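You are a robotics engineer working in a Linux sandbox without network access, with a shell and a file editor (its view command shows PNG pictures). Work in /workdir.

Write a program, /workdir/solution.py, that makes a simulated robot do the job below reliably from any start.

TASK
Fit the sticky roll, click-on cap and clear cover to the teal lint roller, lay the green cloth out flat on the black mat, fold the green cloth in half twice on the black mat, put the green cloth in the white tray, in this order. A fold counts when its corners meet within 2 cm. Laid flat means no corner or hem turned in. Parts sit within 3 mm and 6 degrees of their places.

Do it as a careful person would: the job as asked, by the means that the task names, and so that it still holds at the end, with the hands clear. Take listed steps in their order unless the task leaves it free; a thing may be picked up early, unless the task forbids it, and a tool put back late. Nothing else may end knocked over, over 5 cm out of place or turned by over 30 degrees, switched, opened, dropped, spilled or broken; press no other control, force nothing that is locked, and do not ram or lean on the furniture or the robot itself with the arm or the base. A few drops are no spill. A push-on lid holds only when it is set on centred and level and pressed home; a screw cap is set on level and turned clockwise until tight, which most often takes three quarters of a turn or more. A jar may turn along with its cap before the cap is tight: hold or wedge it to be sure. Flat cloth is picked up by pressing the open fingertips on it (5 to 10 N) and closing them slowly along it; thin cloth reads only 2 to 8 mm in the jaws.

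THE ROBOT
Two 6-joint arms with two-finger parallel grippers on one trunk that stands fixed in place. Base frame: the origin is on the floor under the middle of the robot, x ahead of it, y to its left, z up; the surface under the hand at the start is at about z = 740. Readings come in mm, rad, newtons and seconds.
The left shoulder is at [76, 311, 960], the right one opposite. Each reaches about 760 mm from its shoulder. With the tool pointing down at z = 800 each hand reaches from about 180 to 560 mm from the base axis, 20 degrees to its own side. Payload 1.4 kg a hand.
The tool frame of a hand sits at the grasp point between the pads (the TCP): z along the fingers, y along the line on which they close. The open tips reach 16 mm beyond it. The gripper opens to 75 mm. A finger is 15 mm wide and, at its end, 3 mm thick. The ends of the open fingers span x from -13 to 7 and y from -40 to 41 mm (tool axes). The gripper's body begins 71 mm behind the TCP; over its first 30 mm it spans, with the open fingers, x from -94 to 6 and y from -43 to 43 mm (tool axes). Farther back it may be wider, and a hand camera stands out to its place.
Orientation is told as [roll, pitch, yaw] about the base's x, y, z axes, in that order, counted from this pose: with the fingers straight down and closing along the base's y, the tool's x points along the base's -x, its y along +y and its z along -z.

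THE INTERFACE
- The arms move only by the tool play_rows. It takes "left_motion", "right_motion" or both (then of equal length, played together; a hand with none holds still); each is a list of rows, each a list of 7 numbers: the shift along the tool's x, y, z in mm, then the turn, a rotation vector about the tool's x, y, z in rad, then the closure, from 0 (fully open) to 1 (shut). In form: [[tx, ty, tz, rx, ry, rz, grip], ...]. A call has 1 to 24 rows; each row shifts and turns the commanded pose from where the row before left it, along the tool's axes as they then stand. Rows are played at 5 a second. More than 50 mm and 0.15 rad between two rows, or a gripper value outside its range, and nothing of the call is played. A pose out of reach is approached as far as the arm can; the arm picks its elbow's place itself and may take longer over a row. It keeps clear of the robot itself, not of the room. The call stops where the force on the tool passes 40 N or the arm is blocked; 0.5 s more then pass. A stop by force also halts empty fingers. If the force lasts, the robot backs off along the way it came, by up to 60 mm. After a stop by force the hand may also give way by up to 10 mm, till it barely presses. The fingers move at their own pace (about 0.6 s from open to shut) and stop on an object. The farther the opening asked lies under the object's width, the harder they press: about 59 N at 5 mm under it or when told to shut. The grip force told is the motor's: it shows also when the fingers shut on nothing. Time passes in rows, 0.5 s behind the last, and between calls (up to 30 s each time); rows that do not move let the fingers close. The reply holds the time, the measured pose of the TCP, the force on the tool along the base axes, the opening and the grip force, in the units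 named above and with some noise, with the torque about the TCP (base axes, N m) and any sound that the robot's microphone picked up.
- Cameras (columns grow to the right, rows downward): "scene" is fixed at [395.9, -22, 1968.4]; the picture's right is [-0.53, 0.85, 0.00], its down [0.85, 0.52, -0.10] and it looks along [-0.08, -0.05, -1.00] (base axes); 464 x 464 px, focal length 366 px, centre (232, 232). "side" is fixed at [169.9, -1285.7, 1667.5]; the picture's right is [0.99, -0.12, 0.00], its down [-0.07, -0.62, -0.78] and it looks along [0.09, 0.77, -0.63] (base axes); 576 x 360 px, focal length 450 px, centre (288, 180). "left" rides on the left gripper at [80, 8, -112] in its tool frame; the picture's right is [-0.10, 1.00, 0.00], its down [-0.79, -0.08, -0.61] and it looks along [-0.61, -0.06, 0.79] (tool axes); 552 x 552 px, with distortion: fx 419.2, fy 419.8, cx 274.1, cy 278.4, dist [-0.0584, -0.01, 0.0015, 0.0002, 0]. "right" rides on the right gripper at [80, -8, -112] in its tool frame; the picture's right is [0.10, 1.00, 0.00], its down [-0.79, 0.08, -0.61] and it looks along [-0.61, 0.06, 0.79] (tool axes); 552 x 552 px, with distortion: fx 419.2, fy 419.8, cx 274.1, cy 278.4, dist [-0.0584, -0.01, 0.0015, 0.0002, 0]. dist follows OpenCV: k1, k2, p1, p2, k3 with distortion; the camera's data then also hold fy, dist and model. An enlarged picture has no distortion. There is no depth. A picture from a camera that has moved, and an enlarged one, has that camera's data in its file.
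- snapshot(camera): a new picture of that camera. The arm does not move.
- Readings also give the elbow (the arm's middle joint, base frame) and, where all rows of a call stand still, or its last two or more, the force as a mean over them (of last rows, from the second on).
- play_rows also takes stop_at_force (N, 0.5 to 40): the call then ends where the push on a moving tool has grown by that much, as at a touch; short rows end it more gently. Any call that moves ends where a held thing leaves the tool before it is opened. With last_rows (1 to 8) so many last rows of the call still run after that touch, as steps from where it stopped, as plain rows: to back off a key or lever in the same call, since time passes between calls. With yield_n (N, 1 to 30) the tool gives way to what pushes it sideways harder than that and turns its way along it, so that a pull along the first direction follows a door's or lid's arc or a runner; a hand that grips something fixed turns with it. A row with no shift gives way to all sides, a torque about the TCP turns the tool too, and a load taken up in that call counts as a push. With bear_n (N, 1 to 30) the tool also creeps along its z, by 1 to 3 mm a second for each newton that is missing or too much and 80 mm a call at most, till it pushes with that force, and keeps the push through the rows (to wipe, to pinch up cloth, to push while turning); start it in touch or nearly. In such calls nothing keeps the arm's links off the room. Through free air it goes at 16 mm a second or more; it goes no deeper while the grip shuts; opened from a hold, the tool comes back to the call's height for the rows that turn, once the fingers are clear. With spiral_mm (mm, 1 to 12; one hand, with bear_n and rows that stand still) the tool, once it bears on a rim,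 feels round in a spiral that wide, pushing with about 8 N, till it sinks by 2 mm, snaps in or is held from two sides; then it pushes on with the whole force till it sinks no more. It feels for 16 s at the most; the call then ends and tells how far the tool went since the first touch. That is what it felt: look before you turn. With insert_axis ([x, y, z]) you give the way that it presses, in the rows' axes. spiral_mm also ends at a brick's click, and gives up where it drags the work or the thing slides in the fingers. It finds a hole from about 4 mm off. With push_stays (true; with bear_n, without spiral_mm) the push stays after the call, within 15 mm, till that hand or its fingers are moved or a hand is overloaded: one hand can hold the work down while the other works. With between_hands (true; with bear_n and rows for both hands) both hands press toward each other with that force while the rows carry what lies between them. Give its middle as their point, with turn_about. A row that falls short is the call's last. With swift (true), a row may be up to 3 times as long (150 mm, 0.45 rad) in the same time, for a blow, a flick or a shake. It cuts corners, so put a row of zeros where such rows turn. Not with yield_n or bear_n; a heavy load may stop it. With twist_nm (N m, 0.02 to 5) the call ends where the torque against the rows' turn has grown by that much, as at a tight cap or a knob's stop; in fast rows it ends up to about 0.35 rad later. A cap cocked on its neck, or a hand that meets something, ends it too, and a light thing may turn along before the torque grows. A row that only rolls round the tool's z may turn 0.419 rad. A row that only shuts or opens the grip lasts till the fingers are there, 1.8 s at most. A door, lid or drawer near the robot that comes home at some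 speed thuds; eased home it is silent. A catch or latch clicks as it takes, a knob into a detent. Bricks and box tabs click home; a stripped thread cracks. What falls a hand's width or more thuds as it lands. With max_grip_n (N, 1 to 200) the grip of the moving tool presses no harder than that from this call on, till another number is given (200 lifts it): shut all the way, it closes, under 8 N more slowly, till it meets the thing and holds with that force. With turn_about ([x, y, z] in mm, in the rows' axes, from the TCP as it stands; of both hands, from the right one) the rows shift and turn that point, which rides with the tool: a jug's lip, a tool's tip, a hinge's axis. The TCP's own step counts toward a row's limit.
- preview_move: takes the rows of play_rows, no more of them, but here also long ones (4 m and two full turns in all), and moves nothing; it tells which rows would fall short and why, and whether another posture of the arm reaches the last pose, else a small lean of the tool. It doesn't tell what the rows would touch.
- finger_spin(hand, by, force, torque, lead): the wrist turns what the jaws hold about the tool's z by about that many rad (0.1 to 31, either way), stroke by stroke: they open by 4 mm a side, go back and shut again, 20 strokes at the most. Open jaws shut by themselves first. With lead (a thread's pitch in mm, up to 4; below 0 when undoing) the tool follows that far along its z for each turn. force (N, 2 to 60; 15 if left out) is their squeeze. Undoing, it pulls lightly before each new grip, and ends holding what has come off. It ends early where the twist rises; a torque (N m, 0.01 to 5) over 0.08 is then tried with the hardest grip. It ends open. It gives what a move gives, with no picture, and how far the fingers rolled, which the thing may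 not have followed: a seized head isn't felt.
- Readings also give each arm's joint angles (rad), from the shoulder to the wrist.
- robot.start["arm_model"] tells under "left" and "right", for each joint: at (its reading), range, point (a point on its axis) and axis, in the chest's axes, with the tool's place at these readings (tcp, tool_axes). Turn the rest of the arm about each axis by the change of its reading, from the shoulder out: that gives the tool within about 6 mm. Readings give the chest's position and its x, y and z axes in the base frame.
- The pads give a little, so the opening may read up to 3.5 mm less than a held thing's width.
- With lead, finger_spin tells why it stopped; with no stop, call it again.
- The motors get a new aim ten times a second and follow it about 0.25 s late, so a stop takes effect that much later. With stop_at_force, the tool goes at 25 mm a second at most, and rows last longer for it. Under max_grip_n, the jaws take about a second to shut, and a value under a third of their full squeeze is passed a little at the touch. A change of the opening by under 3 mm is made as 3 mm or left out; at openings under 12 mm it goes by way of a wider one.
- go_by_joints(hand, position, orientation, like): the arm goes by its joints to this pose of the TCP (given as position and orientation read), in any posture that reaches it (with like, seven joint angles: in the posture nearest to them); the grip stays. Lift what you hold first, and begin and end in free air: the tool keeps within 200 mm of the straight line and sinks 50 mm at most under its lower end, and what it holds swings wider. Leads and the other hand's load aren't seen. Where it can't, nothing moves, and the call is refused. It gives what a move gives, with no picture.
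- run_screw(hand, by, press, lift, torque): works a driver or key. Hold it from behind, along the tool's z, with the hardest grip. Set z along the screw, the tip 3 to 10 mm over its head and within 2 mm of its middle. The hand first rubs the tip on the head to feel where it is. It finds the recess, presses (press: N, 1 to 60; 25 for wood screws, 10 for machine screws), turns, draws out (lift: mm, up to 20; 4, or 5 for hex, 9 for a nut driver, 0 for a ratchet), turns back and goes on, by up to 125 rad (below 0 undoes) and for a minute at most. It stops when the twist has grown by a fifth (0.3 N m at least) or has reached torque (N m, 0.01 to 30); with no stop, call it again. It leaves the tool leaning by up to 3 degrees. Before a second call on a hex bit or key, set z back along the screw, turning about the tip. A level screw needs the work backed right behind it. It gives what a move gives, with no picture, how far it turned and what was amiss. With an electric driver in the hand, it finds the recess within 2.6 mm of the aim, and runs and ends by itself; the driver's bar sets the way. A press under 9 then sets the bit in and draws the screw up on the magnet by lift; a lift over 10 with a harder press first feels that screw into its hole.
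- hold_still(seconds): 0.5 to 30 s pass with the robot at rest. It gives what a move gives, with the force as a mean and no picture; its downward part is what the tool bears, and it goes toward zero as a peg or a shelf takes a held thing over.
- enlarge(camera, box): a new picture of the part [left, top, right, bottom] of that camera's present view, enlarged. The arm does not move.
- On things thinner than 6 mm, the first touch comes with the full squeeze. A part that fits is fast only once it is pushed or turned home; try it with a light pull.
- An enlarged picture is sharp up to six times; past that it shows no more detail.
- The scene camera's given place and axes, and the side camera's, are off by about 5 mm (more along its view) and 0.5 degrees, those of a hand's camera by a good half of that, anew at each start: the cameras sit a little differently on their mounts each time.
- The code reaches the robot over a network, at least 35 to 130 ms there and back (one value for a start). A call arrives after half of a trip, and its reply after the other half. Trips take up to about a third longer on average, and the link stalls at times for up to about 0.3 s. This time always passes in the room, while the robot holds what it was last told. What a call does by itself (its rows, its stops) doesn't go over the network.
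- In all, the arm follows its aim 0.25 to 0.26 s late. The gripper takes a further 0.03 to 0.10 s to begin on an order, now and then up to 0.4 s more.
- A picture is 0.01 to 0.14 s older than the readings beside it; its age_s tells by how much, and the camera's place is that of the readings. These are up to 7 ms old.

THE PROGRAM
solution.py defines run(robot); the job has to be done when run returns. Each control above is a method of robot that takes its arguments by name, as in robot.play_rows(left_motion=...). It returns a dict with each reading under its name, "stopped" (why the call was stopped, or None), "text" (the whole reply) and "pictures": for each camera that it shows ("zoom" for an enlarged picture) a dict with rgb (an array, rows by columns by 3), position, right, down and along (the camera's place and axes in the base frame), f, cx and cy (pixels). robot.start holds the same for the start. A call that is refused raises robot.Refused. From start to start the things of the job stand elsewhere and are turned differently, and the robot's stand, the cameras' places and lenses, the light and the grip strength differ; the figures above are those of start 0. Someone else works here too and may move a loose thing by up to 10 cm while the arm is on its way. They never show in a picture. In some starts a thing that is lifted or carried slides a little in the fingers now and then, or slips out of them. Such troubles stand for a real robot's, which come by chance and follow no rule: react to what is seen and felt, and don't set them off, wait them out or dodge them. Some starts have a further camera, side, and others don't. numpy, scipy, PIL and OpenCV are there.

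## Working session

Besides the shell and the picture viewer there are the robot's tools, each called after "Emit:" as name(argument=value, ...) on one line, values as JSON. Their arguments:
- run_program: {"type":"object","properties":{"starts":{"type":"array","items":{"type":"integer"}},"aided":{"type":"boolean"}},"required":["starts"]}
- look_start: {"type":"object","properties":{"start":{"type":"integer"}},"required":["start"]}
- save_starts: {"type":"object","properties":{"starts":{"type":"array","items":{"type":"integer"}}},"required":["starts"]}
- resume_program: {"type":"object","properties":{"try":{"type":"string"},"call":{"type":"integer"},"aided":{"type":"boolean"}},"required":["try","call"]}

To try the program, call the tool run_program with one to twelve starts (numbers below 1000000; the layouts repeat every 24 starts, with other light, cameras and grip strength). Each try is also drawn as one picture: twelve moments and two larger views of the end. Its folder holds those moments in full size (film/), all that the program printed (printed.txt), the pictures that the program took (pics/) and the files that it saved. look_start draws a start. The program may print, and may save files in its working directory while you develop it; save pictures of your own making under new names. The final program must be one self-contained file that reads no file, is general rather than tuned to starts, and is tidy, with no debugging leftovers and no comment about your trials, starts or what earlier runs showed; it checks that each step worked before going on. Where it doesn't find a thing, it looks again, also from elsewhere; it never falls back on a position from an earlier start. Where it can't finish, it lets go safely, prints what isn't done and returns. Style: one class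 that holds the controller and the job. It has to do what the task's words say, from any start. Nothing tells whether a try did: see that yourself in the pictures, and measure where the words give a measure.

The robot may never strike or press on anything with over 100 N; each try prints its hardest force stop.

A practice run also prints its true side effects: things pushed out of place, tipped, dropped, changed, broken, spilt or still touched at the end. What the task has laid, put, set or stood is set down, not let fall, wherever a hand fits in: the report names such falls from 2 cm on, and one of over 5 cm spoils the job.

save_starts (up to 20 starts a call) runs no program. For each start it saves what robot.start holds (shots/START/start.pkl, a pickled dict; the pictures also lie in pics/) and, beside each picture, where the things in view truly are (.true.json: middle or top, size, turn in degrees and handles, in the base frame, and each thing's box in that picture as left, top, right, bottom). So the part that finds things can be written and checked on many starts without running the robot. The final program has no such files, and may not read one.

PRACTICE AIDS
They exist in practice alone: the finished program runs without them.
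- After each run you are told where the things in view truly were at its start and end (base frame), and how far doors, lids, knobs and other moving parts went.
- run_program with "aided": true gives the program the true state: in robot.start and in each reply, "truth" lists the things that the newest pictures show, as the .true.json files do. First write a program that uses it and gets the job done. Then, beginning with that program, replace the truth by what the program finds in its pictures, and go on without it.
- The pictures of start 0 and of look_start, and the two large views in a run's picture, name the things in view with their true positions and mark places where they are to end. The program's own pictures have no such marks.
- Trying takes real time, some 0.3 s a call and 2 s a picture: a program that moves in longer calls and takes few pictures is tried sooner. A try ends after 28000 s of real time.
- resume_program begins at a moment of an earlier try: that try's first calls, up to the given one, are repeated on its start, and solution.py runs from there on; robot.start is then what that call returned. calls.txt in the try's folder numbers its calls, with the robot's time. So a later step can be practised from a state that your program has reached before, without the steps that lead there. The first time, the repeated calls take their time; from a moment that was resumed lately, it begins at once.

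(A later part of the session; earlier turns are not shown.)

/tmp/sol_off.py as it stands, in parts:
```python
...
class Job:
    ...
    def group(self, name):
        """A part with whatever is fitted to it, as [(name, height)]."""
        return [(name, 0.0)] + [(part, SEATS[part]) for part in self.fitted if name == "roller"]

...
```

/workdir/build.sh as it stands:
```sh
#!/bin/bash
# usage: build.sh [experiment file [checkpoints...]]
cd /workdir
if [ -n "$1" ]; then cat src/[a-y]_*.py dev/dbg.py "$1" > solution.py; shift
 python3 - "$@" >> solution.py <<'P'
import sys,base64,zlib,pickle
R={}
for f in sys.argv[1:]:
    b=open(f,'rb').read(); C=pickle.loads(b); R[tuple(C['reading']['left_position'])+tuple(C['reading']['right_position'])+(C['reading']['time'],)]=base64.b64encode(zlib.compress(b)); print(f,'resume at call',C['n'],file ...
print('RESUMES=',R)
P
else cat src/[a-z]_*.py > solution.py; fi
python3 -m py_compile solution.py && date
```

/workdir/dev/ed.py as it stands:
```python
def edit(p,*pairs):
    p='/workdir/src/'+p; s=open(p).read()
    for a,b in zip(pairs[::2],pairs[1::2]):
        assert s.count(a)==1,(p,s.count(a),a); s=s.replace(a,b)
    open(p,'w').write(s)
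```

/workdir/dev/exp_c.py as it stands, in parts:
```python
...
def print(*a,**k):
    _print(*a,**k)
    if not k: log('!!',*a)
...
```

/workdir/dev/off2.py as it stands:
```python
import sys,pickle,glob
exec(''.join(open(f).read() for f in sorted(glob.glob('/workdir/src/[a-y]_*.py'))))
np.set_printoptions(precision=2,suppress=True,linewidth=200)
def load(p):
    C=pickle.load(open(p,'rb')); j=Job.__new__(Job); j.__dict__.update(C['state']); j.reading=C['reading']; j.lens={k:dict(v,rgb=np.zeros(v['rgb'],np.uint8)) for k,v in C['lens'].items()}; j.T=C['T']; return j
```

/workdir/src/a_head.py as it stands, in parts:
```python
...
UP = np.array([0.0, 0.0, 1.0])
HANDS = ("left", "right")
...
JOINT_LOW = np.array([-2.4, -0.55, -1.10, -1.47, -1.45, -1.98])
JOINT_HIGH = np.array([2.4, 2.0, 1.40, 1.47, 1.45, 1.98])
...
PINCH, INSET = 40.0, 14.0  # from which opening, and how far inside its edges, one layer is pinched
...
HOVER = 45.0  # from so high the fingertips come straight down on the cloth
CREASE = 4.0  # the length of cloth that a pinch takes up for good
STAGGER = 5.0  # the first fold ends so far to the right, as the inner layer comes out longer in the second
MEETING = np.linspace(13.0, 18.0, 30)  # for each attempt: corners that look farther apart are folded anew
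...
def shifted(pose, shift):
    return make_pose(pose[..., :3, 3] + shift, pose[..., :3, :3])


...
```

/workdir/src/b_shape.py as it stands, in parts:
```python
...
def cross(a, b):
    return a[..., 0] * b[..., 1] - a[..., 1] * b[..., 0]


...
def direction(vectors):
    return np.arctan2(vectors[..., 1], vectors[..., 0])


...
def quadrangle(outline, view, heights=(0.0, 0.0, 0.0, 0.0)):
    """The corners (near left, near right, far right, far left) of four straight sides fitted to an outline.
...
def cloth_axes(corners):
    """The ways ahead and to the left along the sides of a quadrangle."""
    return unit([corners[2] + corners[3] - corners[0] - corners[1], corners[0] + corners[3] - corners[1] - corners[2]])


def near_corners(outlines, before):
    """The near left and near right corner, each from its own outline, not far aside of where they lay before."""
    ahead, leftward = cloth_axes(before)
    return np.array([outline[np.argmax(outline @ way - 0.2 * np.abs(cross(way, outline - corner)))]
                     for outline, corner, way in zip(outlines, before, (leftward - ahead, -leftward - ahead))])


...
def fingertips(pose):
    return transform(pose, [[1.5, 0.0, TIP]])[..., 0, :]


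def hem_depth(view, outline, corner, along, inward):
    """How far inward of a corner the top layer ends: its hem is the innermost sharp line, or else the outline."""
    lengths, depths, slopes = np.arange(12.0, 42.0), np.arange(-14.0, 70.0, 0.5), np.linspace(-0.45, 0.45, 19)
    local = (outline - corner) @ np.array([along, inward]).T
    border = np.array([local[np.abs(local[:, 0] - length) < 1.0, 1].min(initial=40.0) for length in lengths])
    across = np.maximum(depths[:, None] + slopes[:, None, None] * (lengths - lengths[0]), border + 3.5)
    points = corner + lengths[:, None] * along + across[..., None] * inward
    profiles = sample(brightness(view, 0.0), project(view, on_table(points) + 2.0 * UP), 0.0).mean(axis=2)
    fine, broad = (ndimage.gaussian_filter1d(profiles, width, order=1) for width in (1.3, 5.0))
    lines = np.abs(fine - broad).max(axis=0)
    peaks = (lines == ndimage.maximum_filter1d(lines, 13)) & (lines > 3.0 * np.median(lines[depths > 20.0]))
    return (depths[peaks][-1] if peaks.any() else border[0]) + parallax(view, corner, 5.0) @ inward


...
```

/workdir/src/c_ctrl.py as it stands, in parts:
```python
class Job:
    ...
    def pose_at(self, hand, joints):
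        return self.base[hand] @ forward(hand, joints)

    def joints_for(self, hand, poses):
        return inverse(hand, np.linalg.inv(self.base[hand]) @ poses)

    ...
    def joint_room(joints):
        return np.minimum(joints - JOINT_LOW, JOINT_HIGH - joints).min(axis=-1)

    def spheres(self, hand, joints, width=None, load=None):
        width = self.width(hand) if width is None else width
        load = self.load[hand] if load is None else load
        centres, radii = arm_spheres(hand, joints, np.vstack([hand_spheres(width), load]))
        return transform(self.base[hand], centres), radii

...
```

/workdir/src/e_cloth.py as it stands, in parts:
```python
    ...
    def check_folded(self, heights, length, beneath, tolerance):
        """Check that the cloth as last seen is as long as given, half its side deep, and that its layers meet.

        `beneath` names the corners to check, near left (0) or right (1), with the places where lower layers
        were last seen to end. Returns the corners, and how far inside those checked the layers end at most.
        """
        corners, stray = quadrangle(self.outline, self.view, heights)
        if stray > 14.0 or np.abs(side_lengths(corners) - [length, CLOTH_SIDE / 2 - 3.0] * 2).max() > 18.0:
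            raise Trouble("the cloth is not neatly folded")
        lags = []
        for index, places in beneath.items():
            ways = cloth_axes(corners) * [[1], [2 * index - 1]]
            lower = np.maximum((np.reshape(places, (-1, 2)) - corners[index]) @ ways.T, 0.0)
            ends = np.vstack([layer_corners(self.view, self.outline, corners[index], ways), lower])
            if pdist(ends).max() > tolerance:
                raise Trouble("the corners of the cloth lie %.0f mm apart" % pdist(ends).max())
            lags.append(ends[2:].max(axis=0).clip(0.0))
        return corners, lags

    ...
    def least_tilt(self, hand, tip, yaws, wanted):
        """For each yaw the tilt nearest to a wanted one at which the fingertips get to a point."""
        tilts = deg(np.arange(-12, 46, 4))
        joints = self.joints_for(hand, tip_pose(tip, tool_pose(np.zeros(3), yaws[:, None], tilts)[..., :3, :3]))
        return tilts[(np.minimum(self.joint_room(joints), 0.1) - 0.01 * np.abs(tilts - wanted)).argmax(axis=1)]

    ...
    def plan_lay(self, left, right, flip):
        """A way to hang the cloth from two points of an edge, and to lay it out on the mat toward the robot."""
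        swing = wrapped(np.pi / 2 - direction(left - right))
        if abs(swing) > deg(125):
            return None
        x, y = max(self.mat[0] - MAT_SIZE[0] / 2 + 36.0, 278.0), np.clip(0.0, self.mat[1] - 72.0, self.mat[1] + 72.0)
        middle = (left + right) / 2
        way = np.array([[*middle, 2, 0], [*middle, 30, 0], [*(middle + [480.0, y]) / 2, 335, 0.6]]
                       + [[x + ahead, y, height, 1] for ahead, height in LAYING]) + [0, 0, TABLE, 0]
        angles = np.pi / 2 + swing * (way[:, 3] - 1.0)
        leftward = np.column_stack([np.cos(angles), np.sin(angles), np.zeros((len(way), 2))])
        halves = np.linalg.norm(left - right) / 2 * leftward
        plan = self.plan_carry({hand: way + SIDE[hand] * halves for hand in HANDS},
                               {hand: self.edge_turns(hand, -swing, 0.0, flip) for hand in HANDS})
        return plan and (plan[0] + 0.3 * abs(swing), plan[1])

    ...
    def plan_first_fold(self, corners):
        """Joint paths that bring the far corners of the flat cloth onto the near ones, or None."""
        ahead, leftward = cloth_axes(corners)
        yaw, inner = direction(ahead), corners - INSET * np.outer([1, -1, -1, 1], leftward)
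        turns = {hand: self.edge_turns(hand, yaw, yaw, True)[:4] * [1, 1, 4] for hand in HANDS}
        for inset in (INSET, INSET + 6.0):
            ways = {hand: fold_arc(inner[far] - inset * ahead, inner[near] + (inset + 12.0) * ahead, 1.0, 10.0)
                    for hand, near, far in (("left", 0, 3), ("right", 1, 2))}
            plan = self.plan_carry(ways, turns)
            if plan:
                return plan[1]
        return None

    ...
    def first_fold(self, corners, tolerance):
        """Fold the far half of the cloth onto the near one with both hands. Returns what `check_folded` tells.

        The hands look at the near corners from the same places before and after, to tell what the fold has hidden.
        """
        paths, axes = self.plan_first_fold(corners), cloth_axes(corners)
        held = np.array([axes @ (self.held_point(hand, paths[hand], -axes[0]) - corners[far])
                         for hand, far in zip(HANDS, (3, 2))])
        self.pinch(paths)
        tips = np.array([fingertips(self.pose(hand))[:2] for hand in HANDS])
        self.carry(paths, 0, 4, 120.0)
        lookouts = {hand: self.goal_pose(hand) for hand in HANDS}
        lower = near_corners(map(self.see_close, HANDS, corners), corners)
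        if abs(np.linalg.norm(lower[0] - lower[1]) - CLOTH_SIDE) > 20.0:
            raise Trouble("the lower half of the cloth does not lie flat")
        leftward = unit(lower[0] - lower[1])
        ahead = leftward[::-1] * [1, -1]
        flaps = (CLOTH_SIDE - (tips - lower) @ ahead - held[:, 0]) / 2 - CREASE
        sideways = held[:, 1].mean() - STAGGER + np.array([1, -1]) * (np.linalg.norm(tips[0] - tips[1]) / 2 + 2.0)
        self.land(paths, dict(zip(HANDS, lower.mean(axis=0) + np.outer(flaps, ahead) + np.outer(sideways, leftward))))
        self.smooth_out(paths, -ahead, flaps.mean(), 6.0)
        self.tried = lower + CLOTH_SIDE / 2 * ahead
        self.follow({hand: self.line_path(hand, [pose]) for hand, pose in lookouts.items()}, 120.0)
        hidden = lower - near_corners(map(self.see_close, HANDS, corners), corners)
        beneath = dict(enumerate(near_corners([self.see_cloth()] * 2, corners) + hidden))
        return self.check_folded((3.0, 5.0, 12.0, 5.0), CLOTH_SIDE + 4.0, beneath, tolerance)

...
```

```bash
cd /workdir; sed -n 120,160p runs/105_start333/log.txt | cut -c1-420; grep -n "def clearance" -A42 src/c_ctrl.py; grep -n "HAND_BALLS\|def hand_balls\|def arm_balls" -A14 src/a_head.py src/c_ctrl.py | head -80
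```

```text
#404 t=708 r=716  pinch ['lay_out'] [('l', 3.3, [490, 70, 737], [-139, 5]), ('r', 3.3, [259, -91, 741], [49, 5])] [[475, 104, 751], [430, -3, 742], [248, -102, 743], [500, 78, 742]] open 0.38 top 792
#407 t=721 r=740   carry 11 [(3.0, [300, 1, 747]), (3.3, [304, -273, 748])] [[584, 31, 742], [588, -289, 742], [301, -286, 749], [303, 12, 750]] open 0.88 top 771
#408 t=727 r=746    opened [[584, 31, 742], [588, -289, 742], [282, -293, 756], [280, 15, 759]] open 0.97 top 759
#411 t=731 r=751  smoothed [[584, 31, 742], [588, -289, 742], [274, -294, 747], [271, 17, 751]] open 0.98 top 752
#415 t=738 r=755 SEE A=99.3 sides [310, 314, 318, 318] stray 4.1 [[584, 31, 742], [588, -289, 742], [274, -294, 747], [271, 17, 751]] open 0.98 top 752
#415 t=738 r=755 FLAT [[269, 18], [277, -292], [590, -287], [587, 31]]
checkpoint flat at call 415
#422 t=751 r=765  MISS first_fold [('left', 0.0, 0, ([577, 19, 738], [-1, 1, 12]), [580, 21, 737], [-89, 33]), ('right', 3.3, 0, ([571, -272, 741], [3, 0, 11]), [558, -273, 740], [91, 12])] [[599, 21, 742], [558, -290, 745], [274, -291, 746], [284, 27, 751]] open 0.99 top 758
!! Trying again: the fingers missed the cloth
  #424 play_rows t=755.6: stopped in row 8 (left hand): the arm was blocked (hand on something outside); the commanded pose is now the measured one
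#425 t=756 r=771  released [[599, 21, 742], [558, -290, 746], [274, -291, 746], [284, 27, 751]] open 0.99 top 759
  #427 play_rows t=764.4: right hand out of reach, approached as far as the arm can: row 6 (row 6: joint 4 at its end (1 is at the shoulder); short by 4.0 mm and 0.035 rad)
#428 t=765 r=780  released [[599, 21, 742], [580, -296, 742], [274, -291, 746], [284, 27, 751]] open 1.0 top 751
#432 t=772 r=784 SEE A=100.1 sides [319, 311, 315, 321] stray 3.7 [[599, 21, 742], [580, -296, 742], [274, -291, 746], [284, 27, 751]] open 1.0 top 751
#432 t=772 r=784 FLAT [[280, 29], [274, -290], [585, -292], [601, 23]]
checkpoint flat at call 432
  #436 play_rows t=782.2: stopped in row 4 (left hand): the force on the tool passed its limit at 40 N (the readings are from after the stop); the commanded pose is now the measured one
!! Trying again: a hand met something on its way to the cloth
#442 t=790 r=796 SEE A=100.6 sides [318, 317, 317, 317] stray 3.5 [[597, 29, 742], [589, -290, 742], [276, -291, 746], [284, 27, 751]] open 1.0 top 751
#442 t=790 r=796 FLAT [[280, 28], [274, -290], [591, -288], [597, 29]]
checkpoint flat at call 442
  #448 play_rows t=803.6: stopped in row 2 (left hand): the force on the tool passed its limit at 40 N (the readings are from after the stop); the commanded pose is now the measured one
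#451 t=806 r=809  MISS first_fold [('left', 0.0, 1, ([560, 21, 746], [3, -2, 2]), [559, 22, 746], [-81, 44]), ('right', 3.0, 0, ([582, -272, 742], [0, -1, 0]), [580, -272, 743], [90, 16])] [[598, 27, 742], [573, -289, 742], [286, -295, 745], [282, 24, 751]] open 0.99 top 757
!! Trying again: the fingers missed the cloth
#453 t=810 r=813  released [[598, 27, 742], [574, -289, 742], [286, -295, 745], [283, 23, 751]] open 0.99 top 757
#455 t=813 r=818  released [[600, 20, 742], [543, -292, 744], [285, -295, 745], [283, 24, 751]] open 0.96 top 762
#459 t=820 r=823 SEE A=99.6 sides [320, 306, 315, 321] stray 3.9 [[599, 22, 742], [586, -291, 742], [285, -295, 745], [283, 24, 751]] open 1.0 top 752
#459 t=820 r=823 FLAT [[279, 26], [284, -294], [590, -290], [600, 25]]
checkpoint flat at call 459
#466 t=833 r=831  pinch ['first_fold'] [('l', 3.0, [579, 8, 738], [-89, 46]), ('r', 3.3, [559, -274, 740], [90, 13])] [[578, 17, 742], [558, -291, 743], [281, -289, 745], [297, 29, 751]] open 0.95 top 756
#467 t=837 r=837   carry 4 [(3.0, [347, 8, 796]), (3.0, [348, -276, 795])] [[348, 17, 801], [348, -293, 799], [281, -289, 745], [297, 29, 751]] open 0.51 top 813
#470 t=839 r=842   carry 5 [(3.0, [324, 3, 752]), (3.0, [314, -280, 750])] [[325, 12, 758], [313, -297, 754], [274, -288, 746], [296, 29, 751]] open 0.52 top 769
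#473 t=842 r=846  targets {'left': [321, 5], 'right': [315, -281]}
#474 t=843 r=848    opened [[302, 16, 763], [292, -293, 767], [274, -289, 746], [292, 29, 750]] open 0.52 top 767
#477 t=848 r=854  smoothed [[288, 19, 758], [278, -294, 754], [272, -288, 745], [291, 30, 749]] open 0.52 top 761
#484 t=857 r=860 SEE A=51.0 sides [325, 160, 321, 157] stray 5.4 [[288, 19, 758], [278, -294, 754], [272, -288, 745], [291, 30, 749]] open 0.52 top 761
   gaps [12.8 10.2] [[[-3, 8], [5, -3], [-2, 8], [2, 8]], [[0, 7], [5, 1], [4, 1], [10, 3]]]
#484 t=857 r=860 FOLD1 [323, 161, 320, 158] lags [[2, 8], [10, 3]]
checkpoint f1 at call 484
#490 t=869 r=870  pinch ['second_fold'] [('r', 7.0, [354, -14, 741], [-1, 6])] [[302, 27, 755], [279, -285, 753], [272, -279, 746], [321, 27, 742]] open 0.48 top 770
#491 t=873 r=877   carry 4 [(6.3, [348, -203, 796])] [[294, -165, 819], [279, -281, 753], [273, -275, 745], [316, -160, 797]] open 0.27 top 824
183:    def clearance(self, hand, joints, ignore=(), width=None, load=None):
184-        """The least distance of arm, gripper and load from the room, up to 60 mm, for each set of joint angles."""
185-        centres, radii = self.spheres(hand, joints, width, load)
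186-        x, y, z = np.moveaxis(centres, -1, 0)
187-        gaps = [np.maximum(np.maximum(x - 165.0, z - 895.0), np.abs(y) - 440.0), np.hypot(x + 90.0, y) - 70.0]
188-        gaps.append(z - TABLE + 30.0 * (radii < 10.0) * ("table" in ignore))
189-        if self.mat is not None:
190-            beyond_mat = self.mat[0] + MAT_SIZE[0] / 2 + 25.0 + 0.6 * (z - TABLE) - x
191-            gaps.append(np.maximum(0.85 * beyond_mat, np.abs(y - self.mat[1]) - MAT_SIZE[1] / 2 + 20.0))
192-            gaps += [self.mat[0] + TABLE_HIGH[0] - x, self.mat[1] + TABLE_HIGH[1] - y]
193-        least = np.min(gaps, axis=0)
194-        for columns in (np.array(columns) for name, columns in self.obstacles.items() if name not in ignore):
195-            middle, spread = columns[:, :2].mean(axis=0), np.ptp(columns[:, :2], axis=0).max() + columns[:, 2].max()
196-            near = np.maximum(z - columns[:, 3].max(), np.hypot(x - middle[0], y - middle[1]) - spread) < radii + 60.0
197-            aside, above = cdist(centres[near][:, :2], columns[:, :2]) - columns[:, 2], z[near][:, None] - columns[:, 3]
198-            gap = np.where((aside > 0) & (above > 0), np.sqrt(aside ** 2 + above ** 2), np.maximum(aside, above))
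199-            least[near] = np.minimum(least[near], gap.min(axis=1))
200-        least = np.minimum(least - radii, 60.0).min(axis=-1)
201-        if "arm" in ignore:
202-            return least
203-        return np.minimum(least, self.arms_apart(hand, joints, self.goal[OTHER[hand]], width, load))
204-
205-    def arms_apart(self, hand, joints, other_joints, width=None, load=None):
206-        """The least distance between the arms; where that is wide, only a lower bound of it."""
207-        centres, radii = self.spheres(hand, joints, width, load)
208-        others, other_radii = self.spheres(OTHER[hand], other_joints, width)
209-        lane = (np.min(SIDE[hand] * centres[..., 1] - radii, axis=-1)
210-                - np.max(SIDE[hand] * others[..., 1] + other_radii, axis=-1))
211-        if np.all(lane > 70.0):
212-            return lane
213-        squares = (np.sum(centres ** 2, axis=-1)[..., None] + np.sum(others ** 2, axis=-1)[..., None, :]
214-                   - 2 * centres @ np.swapaxes(others, -1, -2))
215-        return np.min(np.sqrt(np.maximum(squares, 0)) - radii[:, None] - other_radii, axis=(-1, -2))
216-
217-    def route(self, hand, goal, margin, ignore):
218-        """A short joint path to the goal that keeps clear of everything, and low if the hand is loaded."""
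219-        start = self.goal[hand]
220-        ends = self.clearance(hand, np.array([start, goal]), ignore)
221-
222-        def clear(paths):
223-            near = [gap - 3.0 + 60.0 * np.abs(paths - end).max(axis=-1) for gap, end in zip(ends, (start, goal))]
224-            return np.all(self.clearance(hand, paths, ignore) >= np.minimum(margin, np.min(near, axis=0)), axis=0)
225-
```

```bash
cd /workdir; cat > dev/t1.py <<'E'
exec(open('dev/off2.py').read())
j=load('runs/105_start333/ck_see432.pkl')
for k,t in j.T.items(): print(k,t.get('centre') or t.get('top'),t.get('size'))
c=np.array([[280, 29], [274, -290], [585, -292], [601, 23]],float)
p=j.plan_first_fold(c)
for h in HANDS:
    q=p[h][0]; P=j.pose_at(h,q); print(h,q,j.joint_room(q),P[:3,3],np.degrees(np.arccos(-P[2,2])))
    qh=j.joints_for(h,shifted(P,45*UP)); print('hover',qh,j.joint_room(qh))
    cs,r=j.spheres(h,q,40.0); i=np.argsort(cs[:,2]-r)[:12]; print(np.column_stack([cs[i],r[i]]))
print(JOINT_LOW,JOINT_HIGH)
E
python3 dev/t1.py; grep -n "def spheres" -A22 src/c_ctrl.py; grep -n "def joint_room" -A8 src/*.py; grep -n "^ *4\(2[34]\|3[4-7]\|4[6-9]\)" runs/105_start333/calls.txt | cut -c1-300
```

```text
teal lint roller [480.0, 418.0, 832.0] [68.0, 68.0, 184.0]
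sticky roll [481.0, 417.0, 864.0] [48.0, 48.0, 100.0]
clear cover [481.0, 417.0, 874.0] [55.0, 55.0, 120.0]
click-on cap [480.0, 418.0, 921.0] [42.0, 42.0, 13.0]
green cloth [432.0, -135.0, 742.0] None
black mat [475.0, -205.0, 740.0] [490.0, 440.0]
cloth tray [385.0, -585.0, 744.0] [209.0, 209.0]
white tray [385.0, -585.0, 752.0] [215.0, 215.0, 25.0]
mailer leaflet [824.0, -205.0, 873.0] [420.0, 193.0, 265.0]
chair glide pack [570.0, -580.0, 749.0] [85.0, 50.0, 19.0]
upholstery soap pack [570.0, -495.0, 749.0] [75.0, 45.0, 18.0]
left [-0.37  1.36 -0.96  0.85 -0.72  1.09] 0.14466958837172328 [586.64  19.22 754.55] 44.00000000000001
hover [-0.37  1.32 -1.05  0.99 -0.72  1.09] 0.05300886875225563
[[564.56  12.6  744.53   2.  ]
 [608.55  12.05 744.53   2.  ]
 [564.5    8.29 748.7    2.  ]
 [608.5    7.73 748.7    2.  ]
 [562.66  20.96 753.16   4.  ]
 [610.66  20.36 753.16   4.  ]
 [562.54  10.89 762.89   4.  ]
 [610.53  10.29 762.89   4.  ]
 [588.37 155.95 780.98  22.  ]
 [560.78  29.97 765.34   6.  ]
 [612.77  29.31 765.34   6.  ]
 [560.63  18.46 776.46   6.  ]]
right [ 0.1   1.32 -0.94  1.2   0.07 -1.45] 0.15844461298476276 [ 571.49 -277.45  758.07] 4.000000000000042
hover [ 0.1   1.3  -1.08  1.36  0.07 -1.45] 0.024160311736242335
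[[ 549.48 -278.33  745.96    2.  ]
 [ 593.48 -278.89  745.96    2.  ]
 [ 593.55 -272.9   746.37    2.  ]
 [ 549.55 -272.35  746.37    2.  ]
 [ 595.46 -279.75  757.93    4.  ]
 [ 547.47 -279.14  757.93    4.  ]
 [ 547.64 -265.18  758.9     4.  ]
 [ 595.64 -265.78  758.9     4.  ]
 [ 545.48 -278.17  773.03    6.  ]
 [ 597.48 -278.83  773.03    6.  ]
 [ 545.68 -262.21  774.15    6.  ]
 [ 597.68 -262.87  774.15    6.  ]]
[-2.4  -0.55 -1.1  -1.47 -1.45 -1.98] [2.4  2.   1.4  1.47 1.45 1.98]
177:    def spheres(self, hand, joints, width=None, load=None):
178-        width = self.width(hand) if width is None else width
179-        load = self.load[hand] if load is None else load
180-        centres, radii = arm_spheres(hand, joints, np.vstack([hand_spheres(width), load]))
181-        return transform(self.base[hand], centres), radii
182-
183-    def clearance(self, hand, joints, ignore=(), width=None, load=None):
184-        """The least distance of arm, gripper and load from the room, up to 60 mm, for each set of joint angles."""
185-        centres, radii = self.spheres(hand, joints, width, load)
186-        x, y, z = np.moveaxis(centres, -1, 0)
187-        gaps = [np.maximum(np.maximum(x - 165.0, z - 895.0), np.abs(y) - 440.0), np.hypot(x + 90.0, y) - 70.0]
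188-        gaps.append(z - TABLE + 30.0 * (radii < 10.0) * ("table" in ignore))
189-        if self.mat is not None:
190-            beyond_mat = self.mat[0] + MAT_SIZE[0] / 2 + 25.0 + 0.6 * (z - TABLE) - x
191-            gaps.append(np.maximum(0.85 * beyond_mat, np.abs(y - self.mat[1]) - MAT_SIZE[1] / 2 + 20.0))
192-            gaps += [self.mat[0] + TABLE_HIGH[0] - x, self.mat[1] + TABLE_HIGH[1] - y]
193-        least = np.min(gaps, axis=0)
194-        for columns in (np.array(columns) for name, columns in self.obstacles.items() if name not in ignore):
195-            middle, spread = columns[:, :2].mean(axis=0), np.ptp(columns[:, :2], axis=0).max() + columns[:, 2].max()
196-            near = np.maximum(z - columns[:, 3].max(), np.hypot(x - middle[0], y - middle[1]) - spread) < radii + 60.0
197-            aside, above = cdist(centres[near][:, :2], columns[:, :2]) - columns[:, 2], z[near][:, None] - columns[:, 3]
198-            gap = np.where((aside > 0) & (above > 0), np.sqrt(aside ** 2 + above ** 2), np.maximum(aside, above))
199-            least[near] = np.minimum(least[near], gap.min(axis=1))
src/c_ctrl.py:174:    def joint_room(joints):
src/c_ctrl.py-175-        return np.minimum(joints - JOINT_LOW, JOINT_HIGH - joints).min(axis=-1)
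src/c_ctrl.py-176-
src/c_ctrl.py-177-    def spheres(self, hand, joints, width=None, load=None):
src/c_ctrl.py-178-        width = self.width(hand) if width is None else width
src/c_ctrl.py-179-        load = self.load[hand] if load is None else load
src/c_ctrl.py-180-        centres, radii = arm_spheres(hand, joints, np.vstack([hand_spheres(width), load]))
src/c_ctrl.py-181-        return transform(self.base[hand], centres), radii
src/c_ctrl.py-182-
423:423 753.0 s play_rows
424:424 755.6 s play_rows
434:434 777.0 s play_rows
435:435 780.5 s play_rows
436:436 782.2 s play_rows
437:437 783.0 s go_by_joints
446:446 800.7 s play_rows
447:447 802.1 s play_rows
448:448 803.6 s play_rows
449:449 804.4 s go_by_joints
```

View /workdir/runs/105_start333/film.png

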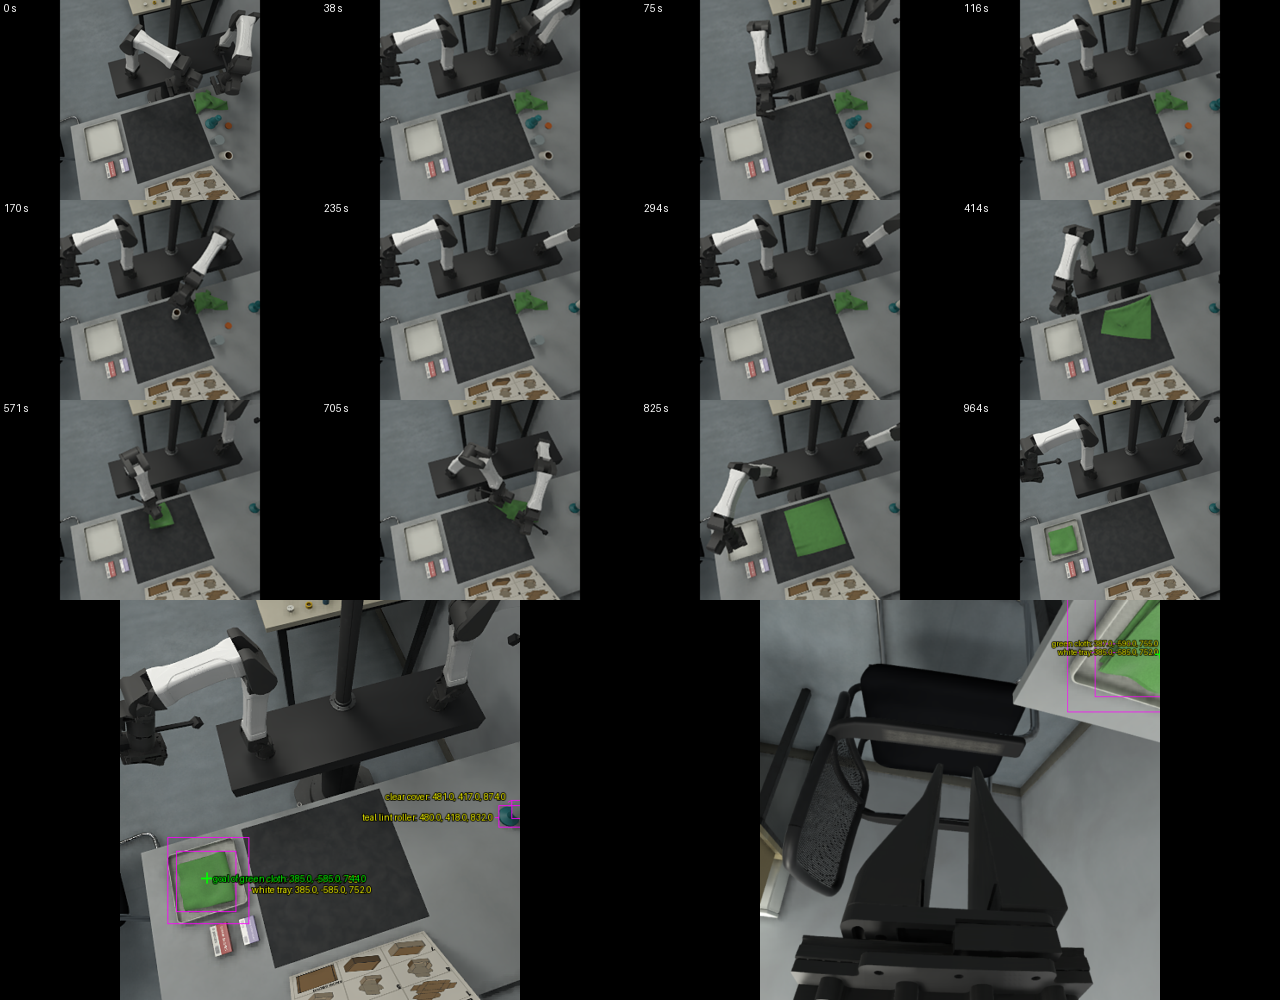

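```bash
cd /workdir; cat > dev/tilt.py <<'E'
exec(open('dev/off2.py').read())
j=load('runs/105_start333/ck_flat.pkl')
def tilts(c):
    p=j.plan_first_fold(c)
    if p is None: return None
    P=[j.pose_at(h,p[h][0]) for h in HANDS]
    return [(int(round(np.degrees(direction(-q[:3,0])))),int(round(np.degrees(np.arccos(-q[2,2]))))) for q in P]+[int(c[2,0]-fingertips(P[0])[0])]
for mx,my in ((475,-205),(475,-155),(475,-55),(425,-205),(425,-105),(525,-55),(525,-155)):
    j.mat=np.array([mx,my,0.]); x=max(mx-184,278)-19; y=np.clip(0,my-72,my+72)
    print((mx,my),[tilts(np.array([[x0,y+158],[x0,y-158],[x0+316,y-158],[x0+316,y+158]],float)) for x0 in (x-7,x,x+7,x+14)])
E
python3 dev/tilt.py; grep -h "pinch \['first_fold'\]\|MISS first_fold" runs/09[0-9]*/log.txt runs/10*/log.txt runs/08[0-9]*/log.txt| python3 -c "
import sys,re,collections
C=collections.defaultdict(lambda:[0,0])
for l in sys.stdin:
    if 'MISS' in l:
        for m in re.finditer(r\"\('(left|right)', ([\d.-]+), \d+, \(.*?\), \[.*?\], \[(-?\d+), (\d+)\]\)\",l):
            C[(int(m.group(4))//8*8,abs(abs(int(m.group(3)))-90)>10)][float(m.group(2))<=1]+=1
    else:
        for m in re.finditer(r\"\('(l|r)', ([\d.-]+), \[.*?\], \[(-?\d+), (\d+)\]\)\",l): C[(int(m.group(4))//8*8,abs(abs(int(m.group(3)))-90)>10)][0]+=1
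for k in sorted(C): print(k,C[k])
"
```

```text
(475, -205) [[(-90, 32), (90, 4), 14], [(-90, 36), (90, 4), 14], [(-90, 40), (82, 20), 13], [(-90, 44), (75, 20), 14]]
(475, -155) [[(-90, 24), (90, 4), 14], [(-90, 28), (90, 16), 14], [(-90, 32), (82, 20), 14], [(-90, 36), (82, 28), 14]]
(475, -55) [[(-90, 4), (90, 24), 14], [(-90, 8), (90, 32), 14], [(-90, 16), (90, 40), 14], [(-90, 20), (82, 32), 14]]
(425, -205) [[(-90, 28), (90, 4), 14], [(-90, 32), (90, 4), 14], [(-90, 32), (90, 4), 14], [(-90, 36), (90, 8), 14]]
(425, -105) [[(-90, 4), (90, 4), 14], [(-90, 8), (90, 12), 14], [(-90, 12), (90, 16), 14], [(-90, 16), (90, 28), 14]]
(525, -55) [[(-82, 36), (75, 40), 14], [(-82, 40), (75, 44), 13], [(-75, 36), (65, 40), 14], [(-75, 40), (65, 40), 14]]
(525, -155) [[(-82, 44), (75, 44), 13], [(-75, 40), (65, 36), 13], [(-75, 44), (65, 40), 14], [(-75, 44), (65, 44), 14]]
(0, False) [24, 0]
(8, False) [20, 1]
(16, False) [17, 0]
(24, False) [9, 0]
(32, False) [4, 1]
(40, False) [1, 1]
```

```bash
cd /workdir; mkdir -p dev/bak6; cp src/*.py dev/bak6/; python3 - <<'E'
exec(open('dev/ed.py').read())
edit('b_shape.py',
'''def near_corners(outlines, before):
    """The near left and near right corner, each from its own outline, not far aside of where they lay before."""
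    ahead, leftward = cloth_axes(before)
    return np.array([outline[np.argmax(outline @ way - 0.2 * np.abs(cross(way, outline - corner)))]
                     for outline, corner, way in zip(outlines, before, (leftward - ahead, -leftward - ahead))])
''',
'''def corner_ways(corners, index):
    """The ways along the two sides that leave the near left (0) or near right (1) corner of a quadrangle."""
    return cloth_axes(corners) * [[1], [2 * index - 1]]


def border(outline, corner, along, inward, lengths):
    """How far inward of a corner the outline runs, at these lengths along one of its sides."""
    local = (outline - corner) @ np.array([along, inward]).T
    return np.array([local[np.abs(local[:, 0] - length) < 1.0, 1].min(initial=40.0) for length in lengths])


def near_corners(outlines, before):
    """The near left and near right corner, each from its own outline, not far aside of where they lay before."""
    corners, lengths = [], np.arange(10.0, 36.0, 2.0)
    for index, outline in enumerate(outlines):
        ways = corner_ways(before, index)
        diagonal = ways.sum(axis=0)
        tip = outline[np.argmin(outline @ diagonal + 0.2 * np.abs(cross(diagonal, outline - before[index])))]
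        depths = [np.median(border(outline, tip, along, inward, lengths)) for inward, along in (ways, ways[::-1])]
        corners.append(tip + depths @ ways)
    return np.array(corners)
''',
'''    local = (outline - corner) @ np.array([along, inward]).T
    border = np.array([local[np.abs(local[:, 0] - length) < 1.0, 1].min(initial=40.0) for length in lengths])
    across = np.maximum(depths[:, None] + slopes[:, None, None] * (lengths - lengths[0]), border + 3.5)
''',
'''    edge = border(outline, corner, along, inward, lengths)
    across = np.maximum(depths[:, None] + slopes[:, None, None] * (lengths - lengths[0]), edge + 3.5)
''',
'else border[0])','else edge[0])')
edit('e_cloth.py',
'ways = cloth_axes(corners) * [[1], [2 * index - 1]]','ways = corner_ways(corners, index)',
'hidden = lower - near_corners(map(self.see_close, HANDS, corners), corners)','hidden = lower - SETTLING * ahead - near_corners(map(self.see_close, HANDS, corners), corners)',
'np.arange(-12, 46, 4)','np.arange(-12, 42, 4)',
'for inset in (INSET, INSET + 6.0):','for inset in INSET + np.array([0.0, 6.0, 12.0]):',
'MAT_SIZE[0] / 2 + 36.0, 278.0','MAT_SIZE[0] / 2 + 34.0, 278.0')
edit('a_head.py','CREASE = 4.0  # the length of cloth that a pinch takes up for good\n',
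'CREASE = 1.5  # the length of cloth that a pinch takes up for good\nSETTLING = 5.0  # by so much the lower half slides toward the robot as the upper one comes down on it\n')
E
python3 dev/tilt.py; python3 dev/hid.py 2>&1 | sed -n 1,60p | cut -c1-200
```

```text
(475, -205) [[(-90, 32), (90, 4), 14], [(-90, 36), (90, 4), 14], [(-90, 40), (82, 20), 13], [(-82, 36), (75, 20), 14]]
(475, -155) [[(-90, 24), (90, 4), 14], [(-90, 28), (90, 16), 14], [(-90, 32), (82, 20), 14], [(-90, 36), (82, 28), 14]]
(475, -55) [[(-90, 4), (90, 24), 14], [(-90, 8), (90, 32), 14], [(-90, 16), (90, 40), 14], [(-90, 20), (82, 32), 14]]
(425, -205) [[(-90, 28), (90, 4), 14], [(-90, 32), (90, 4), 14], [(-90, 32), (90, 4), 14], [(-90, 36), (90, 8), 14]]
(425, -105) [[(-90, 4), (90, 4), 14], [(-90, 8), (90, 12), 14], [(-90, 12), (90, 16), 14], [(-90, 16), (90, 28), 14]]
(525, -55) [[(-82, 36), (75, 40), 14], [(-82, 40), (65, 36), 13], [(-75, 36), (65, 40), 14], [(-75, 40), (65, 40), 14]]
(525, -155) [[(-75, 36), (65, 32), 14], [(-75, 40), (65, 36), 13], [(-75, 40), (65, 40), 14], [(-65, 40), (65, 40), 14]]
start20/ 355 f 0 [0. 0.] [10.7 -3. ] [11.8 -0.5] [-1.1 -2.4] [0. 0.] [ 9.9 -2.5]
start20/ 355 f 1 [1.1 3. ] [3.2 4.1] [7.  3.9] [-3.8  0.2] [0. 0.] [2.  6.9]
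start20/ 511 f 0 [0. 0.] [10.3 -3.4] [12.3  0.5] [-1.9 -3.8] [0. 0.] [ 9.2 -1.1]
start20/ 511 f 1 [0. 5.] [-3.4  5.9] [1.  4.6] [-4.5  1.3] [0. 0.] [-3.2  7.8]
start20/ 708 f 0 [12.1  0. ] [14.6 -3.2] [19.4  1.4] [-4.8 -4.6] [0. 0.] [13.3 -3.9]
start20/ 708 f 1 [0. 4.] [3.4 0.6] [ 8.2 -0.2] [-4.8  0.7] [0. 0.] [3.1 2.7]
start20/ 878 f 0 [2.5 0. ] [ 7.2 -3.6] [ 8.  -0.1] [-0.8 -3.5] [0. 0.] [ 7.6 -3.1]
start20/ 878 f 1 [0.  5.4] [-10.3  10.7] [-8.1  7.1] [-2.2  3.6] [0. 0.] [-10.4  13. ]
start20/ 1082  0 [1.2 0. ] [ 8.4 -5.1] [ 7.4 -0.7] [ 1.  -4.4] [0. 0.] [ 8.3 -5.5]
start20/ 1082  1 [0.  3.1] [-12.8   6.1] [-9.4  3.8] [-3.4  2.4] [0. 0.] [-12.7   8.3]
start319 259 f 0 [2.9 0. ] [ 9.9 -4.7] [12.  -0.1] [-2.1 -4.6] [0. 0.] [ 8.6 -5.1]
start319 259 f 1 [0. 2.] [-0.   1.6] [3.9 0.1] [-3.9  1.5] [0. 0.] [-1.   3.8]
start319 488 f 0 [5. 0.] [ 3.3 -3.5] [7.5 0. ] [-4.2 -3.5] [0. 0.] [ 2.8 -4.1]
start319 488 f 1 [0. 7.] [4.7 6.2] [6. 6.] [-1.3  0.2] [0. 0.] [2.6 8.7]
start319 662 f 0 [0. 0.] [ 3.  -4.2] [ 5.2 -0.1] [-2.2 -4.2] [0. 0.] [ 1.8 -3.5]
start319 662 f 1 [0. 6.] [-1.2  7.3] [-0.2  5. ] [-1.   2.3] [0. 0.] [-1.6  9. ]
start319 950 f 0 [14.4  0. ] [21.5 -6.6] [21.2 -0.7] [ 0.4 -5.9] [0. 0.] [18.9 -6.4]
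start319 950 f 1 [0.  7.1] [-9.8 11.9] [-4.6  8.1] [-5.1  3.9] [0. 0.] [-10.6  13.2]
start332 271 f 0 [0. 0.] [-2.9 -1.7] [-1.3 -1.4] [-1.6 -0.3] [0. 0.] [-4.4 -2.4]
start332 271 f 1 [0. 4.] [8.9 4.1] [9.5 4.9] [-0.6 -0.8] [0. 0.] [7.2 6.4]
start332 438 f 0 [0. 0.] [11.5 -5.2] [11.  -3.3] [ 0.5 -1.9] [0. 0.] [ 8.8 -5.3]
start332 438 f 1 [0.7 6. ] [-4.6  9.1] [-3.9  8.1] [-0.7  1. ] [0. 0.] [-6.2 11.3]
start332 757 f 0 [4.9 0. ] [5.3 1.6] [9.1 2. ] [-3.7 -0.4] [0. 0.] [3.8 0.9]
start332 757 f 1 [0. 8.] [3.9 6.7] [5.5 6.6] [-1.6  0. ] [0. 0.] [2.8 8.8]
start332 909 f 0 [6.1 0. ] [12.6 -2.8] [12.  -1.1] [ 0.5 -1.6] [0. 0.] [10.5 -4.4]
start332 909 f 1 [3.1 6. ] [-2.2 10.1] [0.2 8.1] [-2.3  2.1] [0. 0.] [-2.5 11.8]
start332 1136  0 [7.5 0. ] [10.7  0.6] [12.1  1.2] [-1.4 -0.6] [0. 0.] [8.3 0.6]
start332 1136  1 [1.4 6.9] [3.8 6.8] [4.5 6. ] [-0.7  0.7] [0. 0.] [3.5 8. ]
start333 280 f 0 [0. 0.] [ 1.3 -6.1] [ 3.  -4.5] [-1.7 -1.6] [0. 0.] [ 0.7 -6.7]
start333 280 f 1 [0. 4.] [5.5 1. ] [6.8 2.7] [-1.2 -1.8] [0. 0.] [6.5 3.2]
start333 468 f 0 [3.1 0. ] [ 4.6 -1. ] [8.5 0.8] [-3.9 -1.8] [0. 0.] [ 3.4 -0.2]
start333 468 f 1 [0.  5.9] [8.9 3.2] [9. 4.] [-0.1 -0.7] [0. 0.] [9.2 5.3]
0 far [ 4.5 -3.2] [4.2 2.2]
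0 line [ 6.2 -0.4] [3.4 1.6]
0 scene-q [-1.7 -2.8] [1.7 1.7]
0 far-line [0. 0.] [0. 0.]
0 abs [ 3.2 -3.3] [4.1 2.3]
1 far [-0.5  0.7] [6.5 2.7]
1 line [ 1.8 -0.3] [5.9 1.7]
1 scene-q [-2.3  1. ] [1.6 1.5]
1 far-line [0. 0.] [0. 0.]
1 abs [-1.1  2.8] [6.4 2.6]

start20/ 355   | true drag   8 then  -9 top   1; seen drag   8.3 then -11.7 dq [ 0.5  1.  -0.5]                  | true drag  12 then  -1 top  -1; seen drag   6.5 then  -6.9 dq [ 0.8 -0.5  0.2]       
start20/ 511   | true drag   4 then  -7 top   2; seen drag   1.0 then -12.3 dq [-0.1  1.2 -0.4]                  | true drag  15 then  -1 top   2; seen drag  12.2 then  -1.0 dq [-0.5 -0.4  0.1]       
start20/ 708   | true drag   9 then  -7 top -12; seen drag   8.7 then -19.4 dq [0.9 0.7 0.1]                     | true drag  11 then  -6 top   1; seen drag   6.3 then  -8.2 dq [ 0.2 -0.9 -0.3]       
start20/ 878   | true drag   8 then  -5 top  -2; seen drag   7.5 then  -8.0 dq [ 0.5  0.6 -0.2]                  | true drag  11 then  10 top   7; seen drag   7.0 then   8.5 dq [-0.2 -0.2 -0. ]       
start20/ 1082  | true drag   7 then  -6 top  -1; seen drag   5.8 then  -7.3 dq [ 0.7  0.8 -0.2]                  | true drag  24 then   8 top   1; seen drag  18.5 then   9.6 dq [ 0.2 -0.3 -0.1]       
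start319 259   | true drag   4 then -10 top  -3; seen drag   0.4 then -12.0 dq [ 0.8  0.8 -0.4]                  | true drag   8 then  -4 top   2; seen drag   2.6 then  -3.9 dq [-0.1 -0.7  0.4]       
start319 488   | true drag  16 then  -2 top  -5; seen drag  13.2 then  -7.5 dq [ 0.   0.6 -0.6]                  | true drag   4 then  -7 top   4; seen drag   0.9 then  -6.0 dq [-0.5 -0.8 -0.2]       
start319 662   | true drag   8 then  -3 top   2; seen drag   5.5 then  -5.2 dq [ 0.   0.6 -0.2]                  | true drag   9 then   0 top   3; seen drag   8.0 then   0.3 dq [-0.1 -0.7 -0.2]       
start319 950   | true drag  10 then  -7 top -14; seen drag  10.4 then -21.1 dq [ 0.1  0.7 -0.3]                  | true drag  20 then   4 top   4; seen drag  18.7 then   4.8 dq [-0.5 -0.8  0.1]       
start332 271   | true drag   4 then  -4 top   0; seen drag   2.9 then   1.3 dq [ 0.1  0.8 -0.2]                  | true drag   7 then  -9 top   1; seen drag   5.1 then  -9.5 dq [ 0.2 -0.4  0.2]       
start332 438   | true drag   9 then  -8 top   0; seen drag   5.7 then -11.2 dq [-0.   0.4 -0.2]                  | true drag   5 then   8 top  -1; seen drag   3.2 then   3.4 dq [ 0.2 -0.4 -0.3]       
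start332 757   | true drag   7 then  -1 top  -5; seen drag   5.2 then  -9.1 dq [ 0.1  1.  -0.2]                  | true drag   5 then  -8 top   3; seen drag   6.0 then  -5.5 dq [-0.3 -0.2  0. ]       
start332 909   | true drag   7 then  -3 top  -6; seen drag   3.7 then -12.0 dq [0.4 0.3 0.2]                     | true drag  12 then   3 top  -3; seen drag  11.3 then  -0.1 dq [ 0.1 -0.8  0.3]       
start332 1136  | true drag   5 then  -3 top  -7; seen drag   0.5 then -12.1 dq [0.7 0.7 0.1]                     | true drag   5 then  -2 top  -1; seen drag   2.1 then  -4.2 dq [-0.2 -0.5 -0. ]       
start333 280   | true drag  13 then  -3 top   7; seen drag   9.0 then  -3.0 dq [ 0.3  1.1 -0.3]                  | true drag   7 then  -8 top  12; seen drag   3.8 then  -6.8 dq [ 0.3 -0.8  0.2]       
start333 468   | true drag  14 then  -6 top  -3; seen drag  11.0 then  -8.5 dq [0.3 0.5 0.3]                     | true drag  -4 then  -9 top   6; seen drag  -1.9 then  -9.0 dq [ 0.1 -0.9  0.1]       
```

```bash
cd /workdir; ./build.sh; python3 dev/undef.py | grep -v "unused local"; awk 'length>120' src/*.py; cp solution.py dev/final_v4.py; grep -n "SETTLING\|corner_ways" solution.py; grep -n "print(" solution.py; grep -n "^class \|open(\|pickle" solution.py
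```

```text
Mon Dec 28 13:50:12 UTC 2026
undefined attrs set()
unused {'work', '__init__'}
54:SETTLING = 5.0  # by so much the lower half slides toward the robot as the upper one comes down on it
798:def corner_ways(corners, index):
813:        ways = corner_ways(before, index)
1831:            ways = corner_ways(corners, index)
2177:        hidden = lower - SETTLING * ahead - near_corners(map(self.see_close, HANDS, corners), corners)
1729:            print("Looking at the roller:", trouble)
1777:                print("Trying again:", setback)
2126:                print("Trying again:", setback)
2243:                print("Trying again:", setback)
2268:                print("Trying again:", setback)
2289:            print("Giving up:", setback)
2293:            print("The hands could not be taken clear:", setback)
2294:        print("Not done: " + "; ".join(name for _, name in steps) if steps else "The job is done.")
71:class Trouble(Exception):
890:class Job:
```

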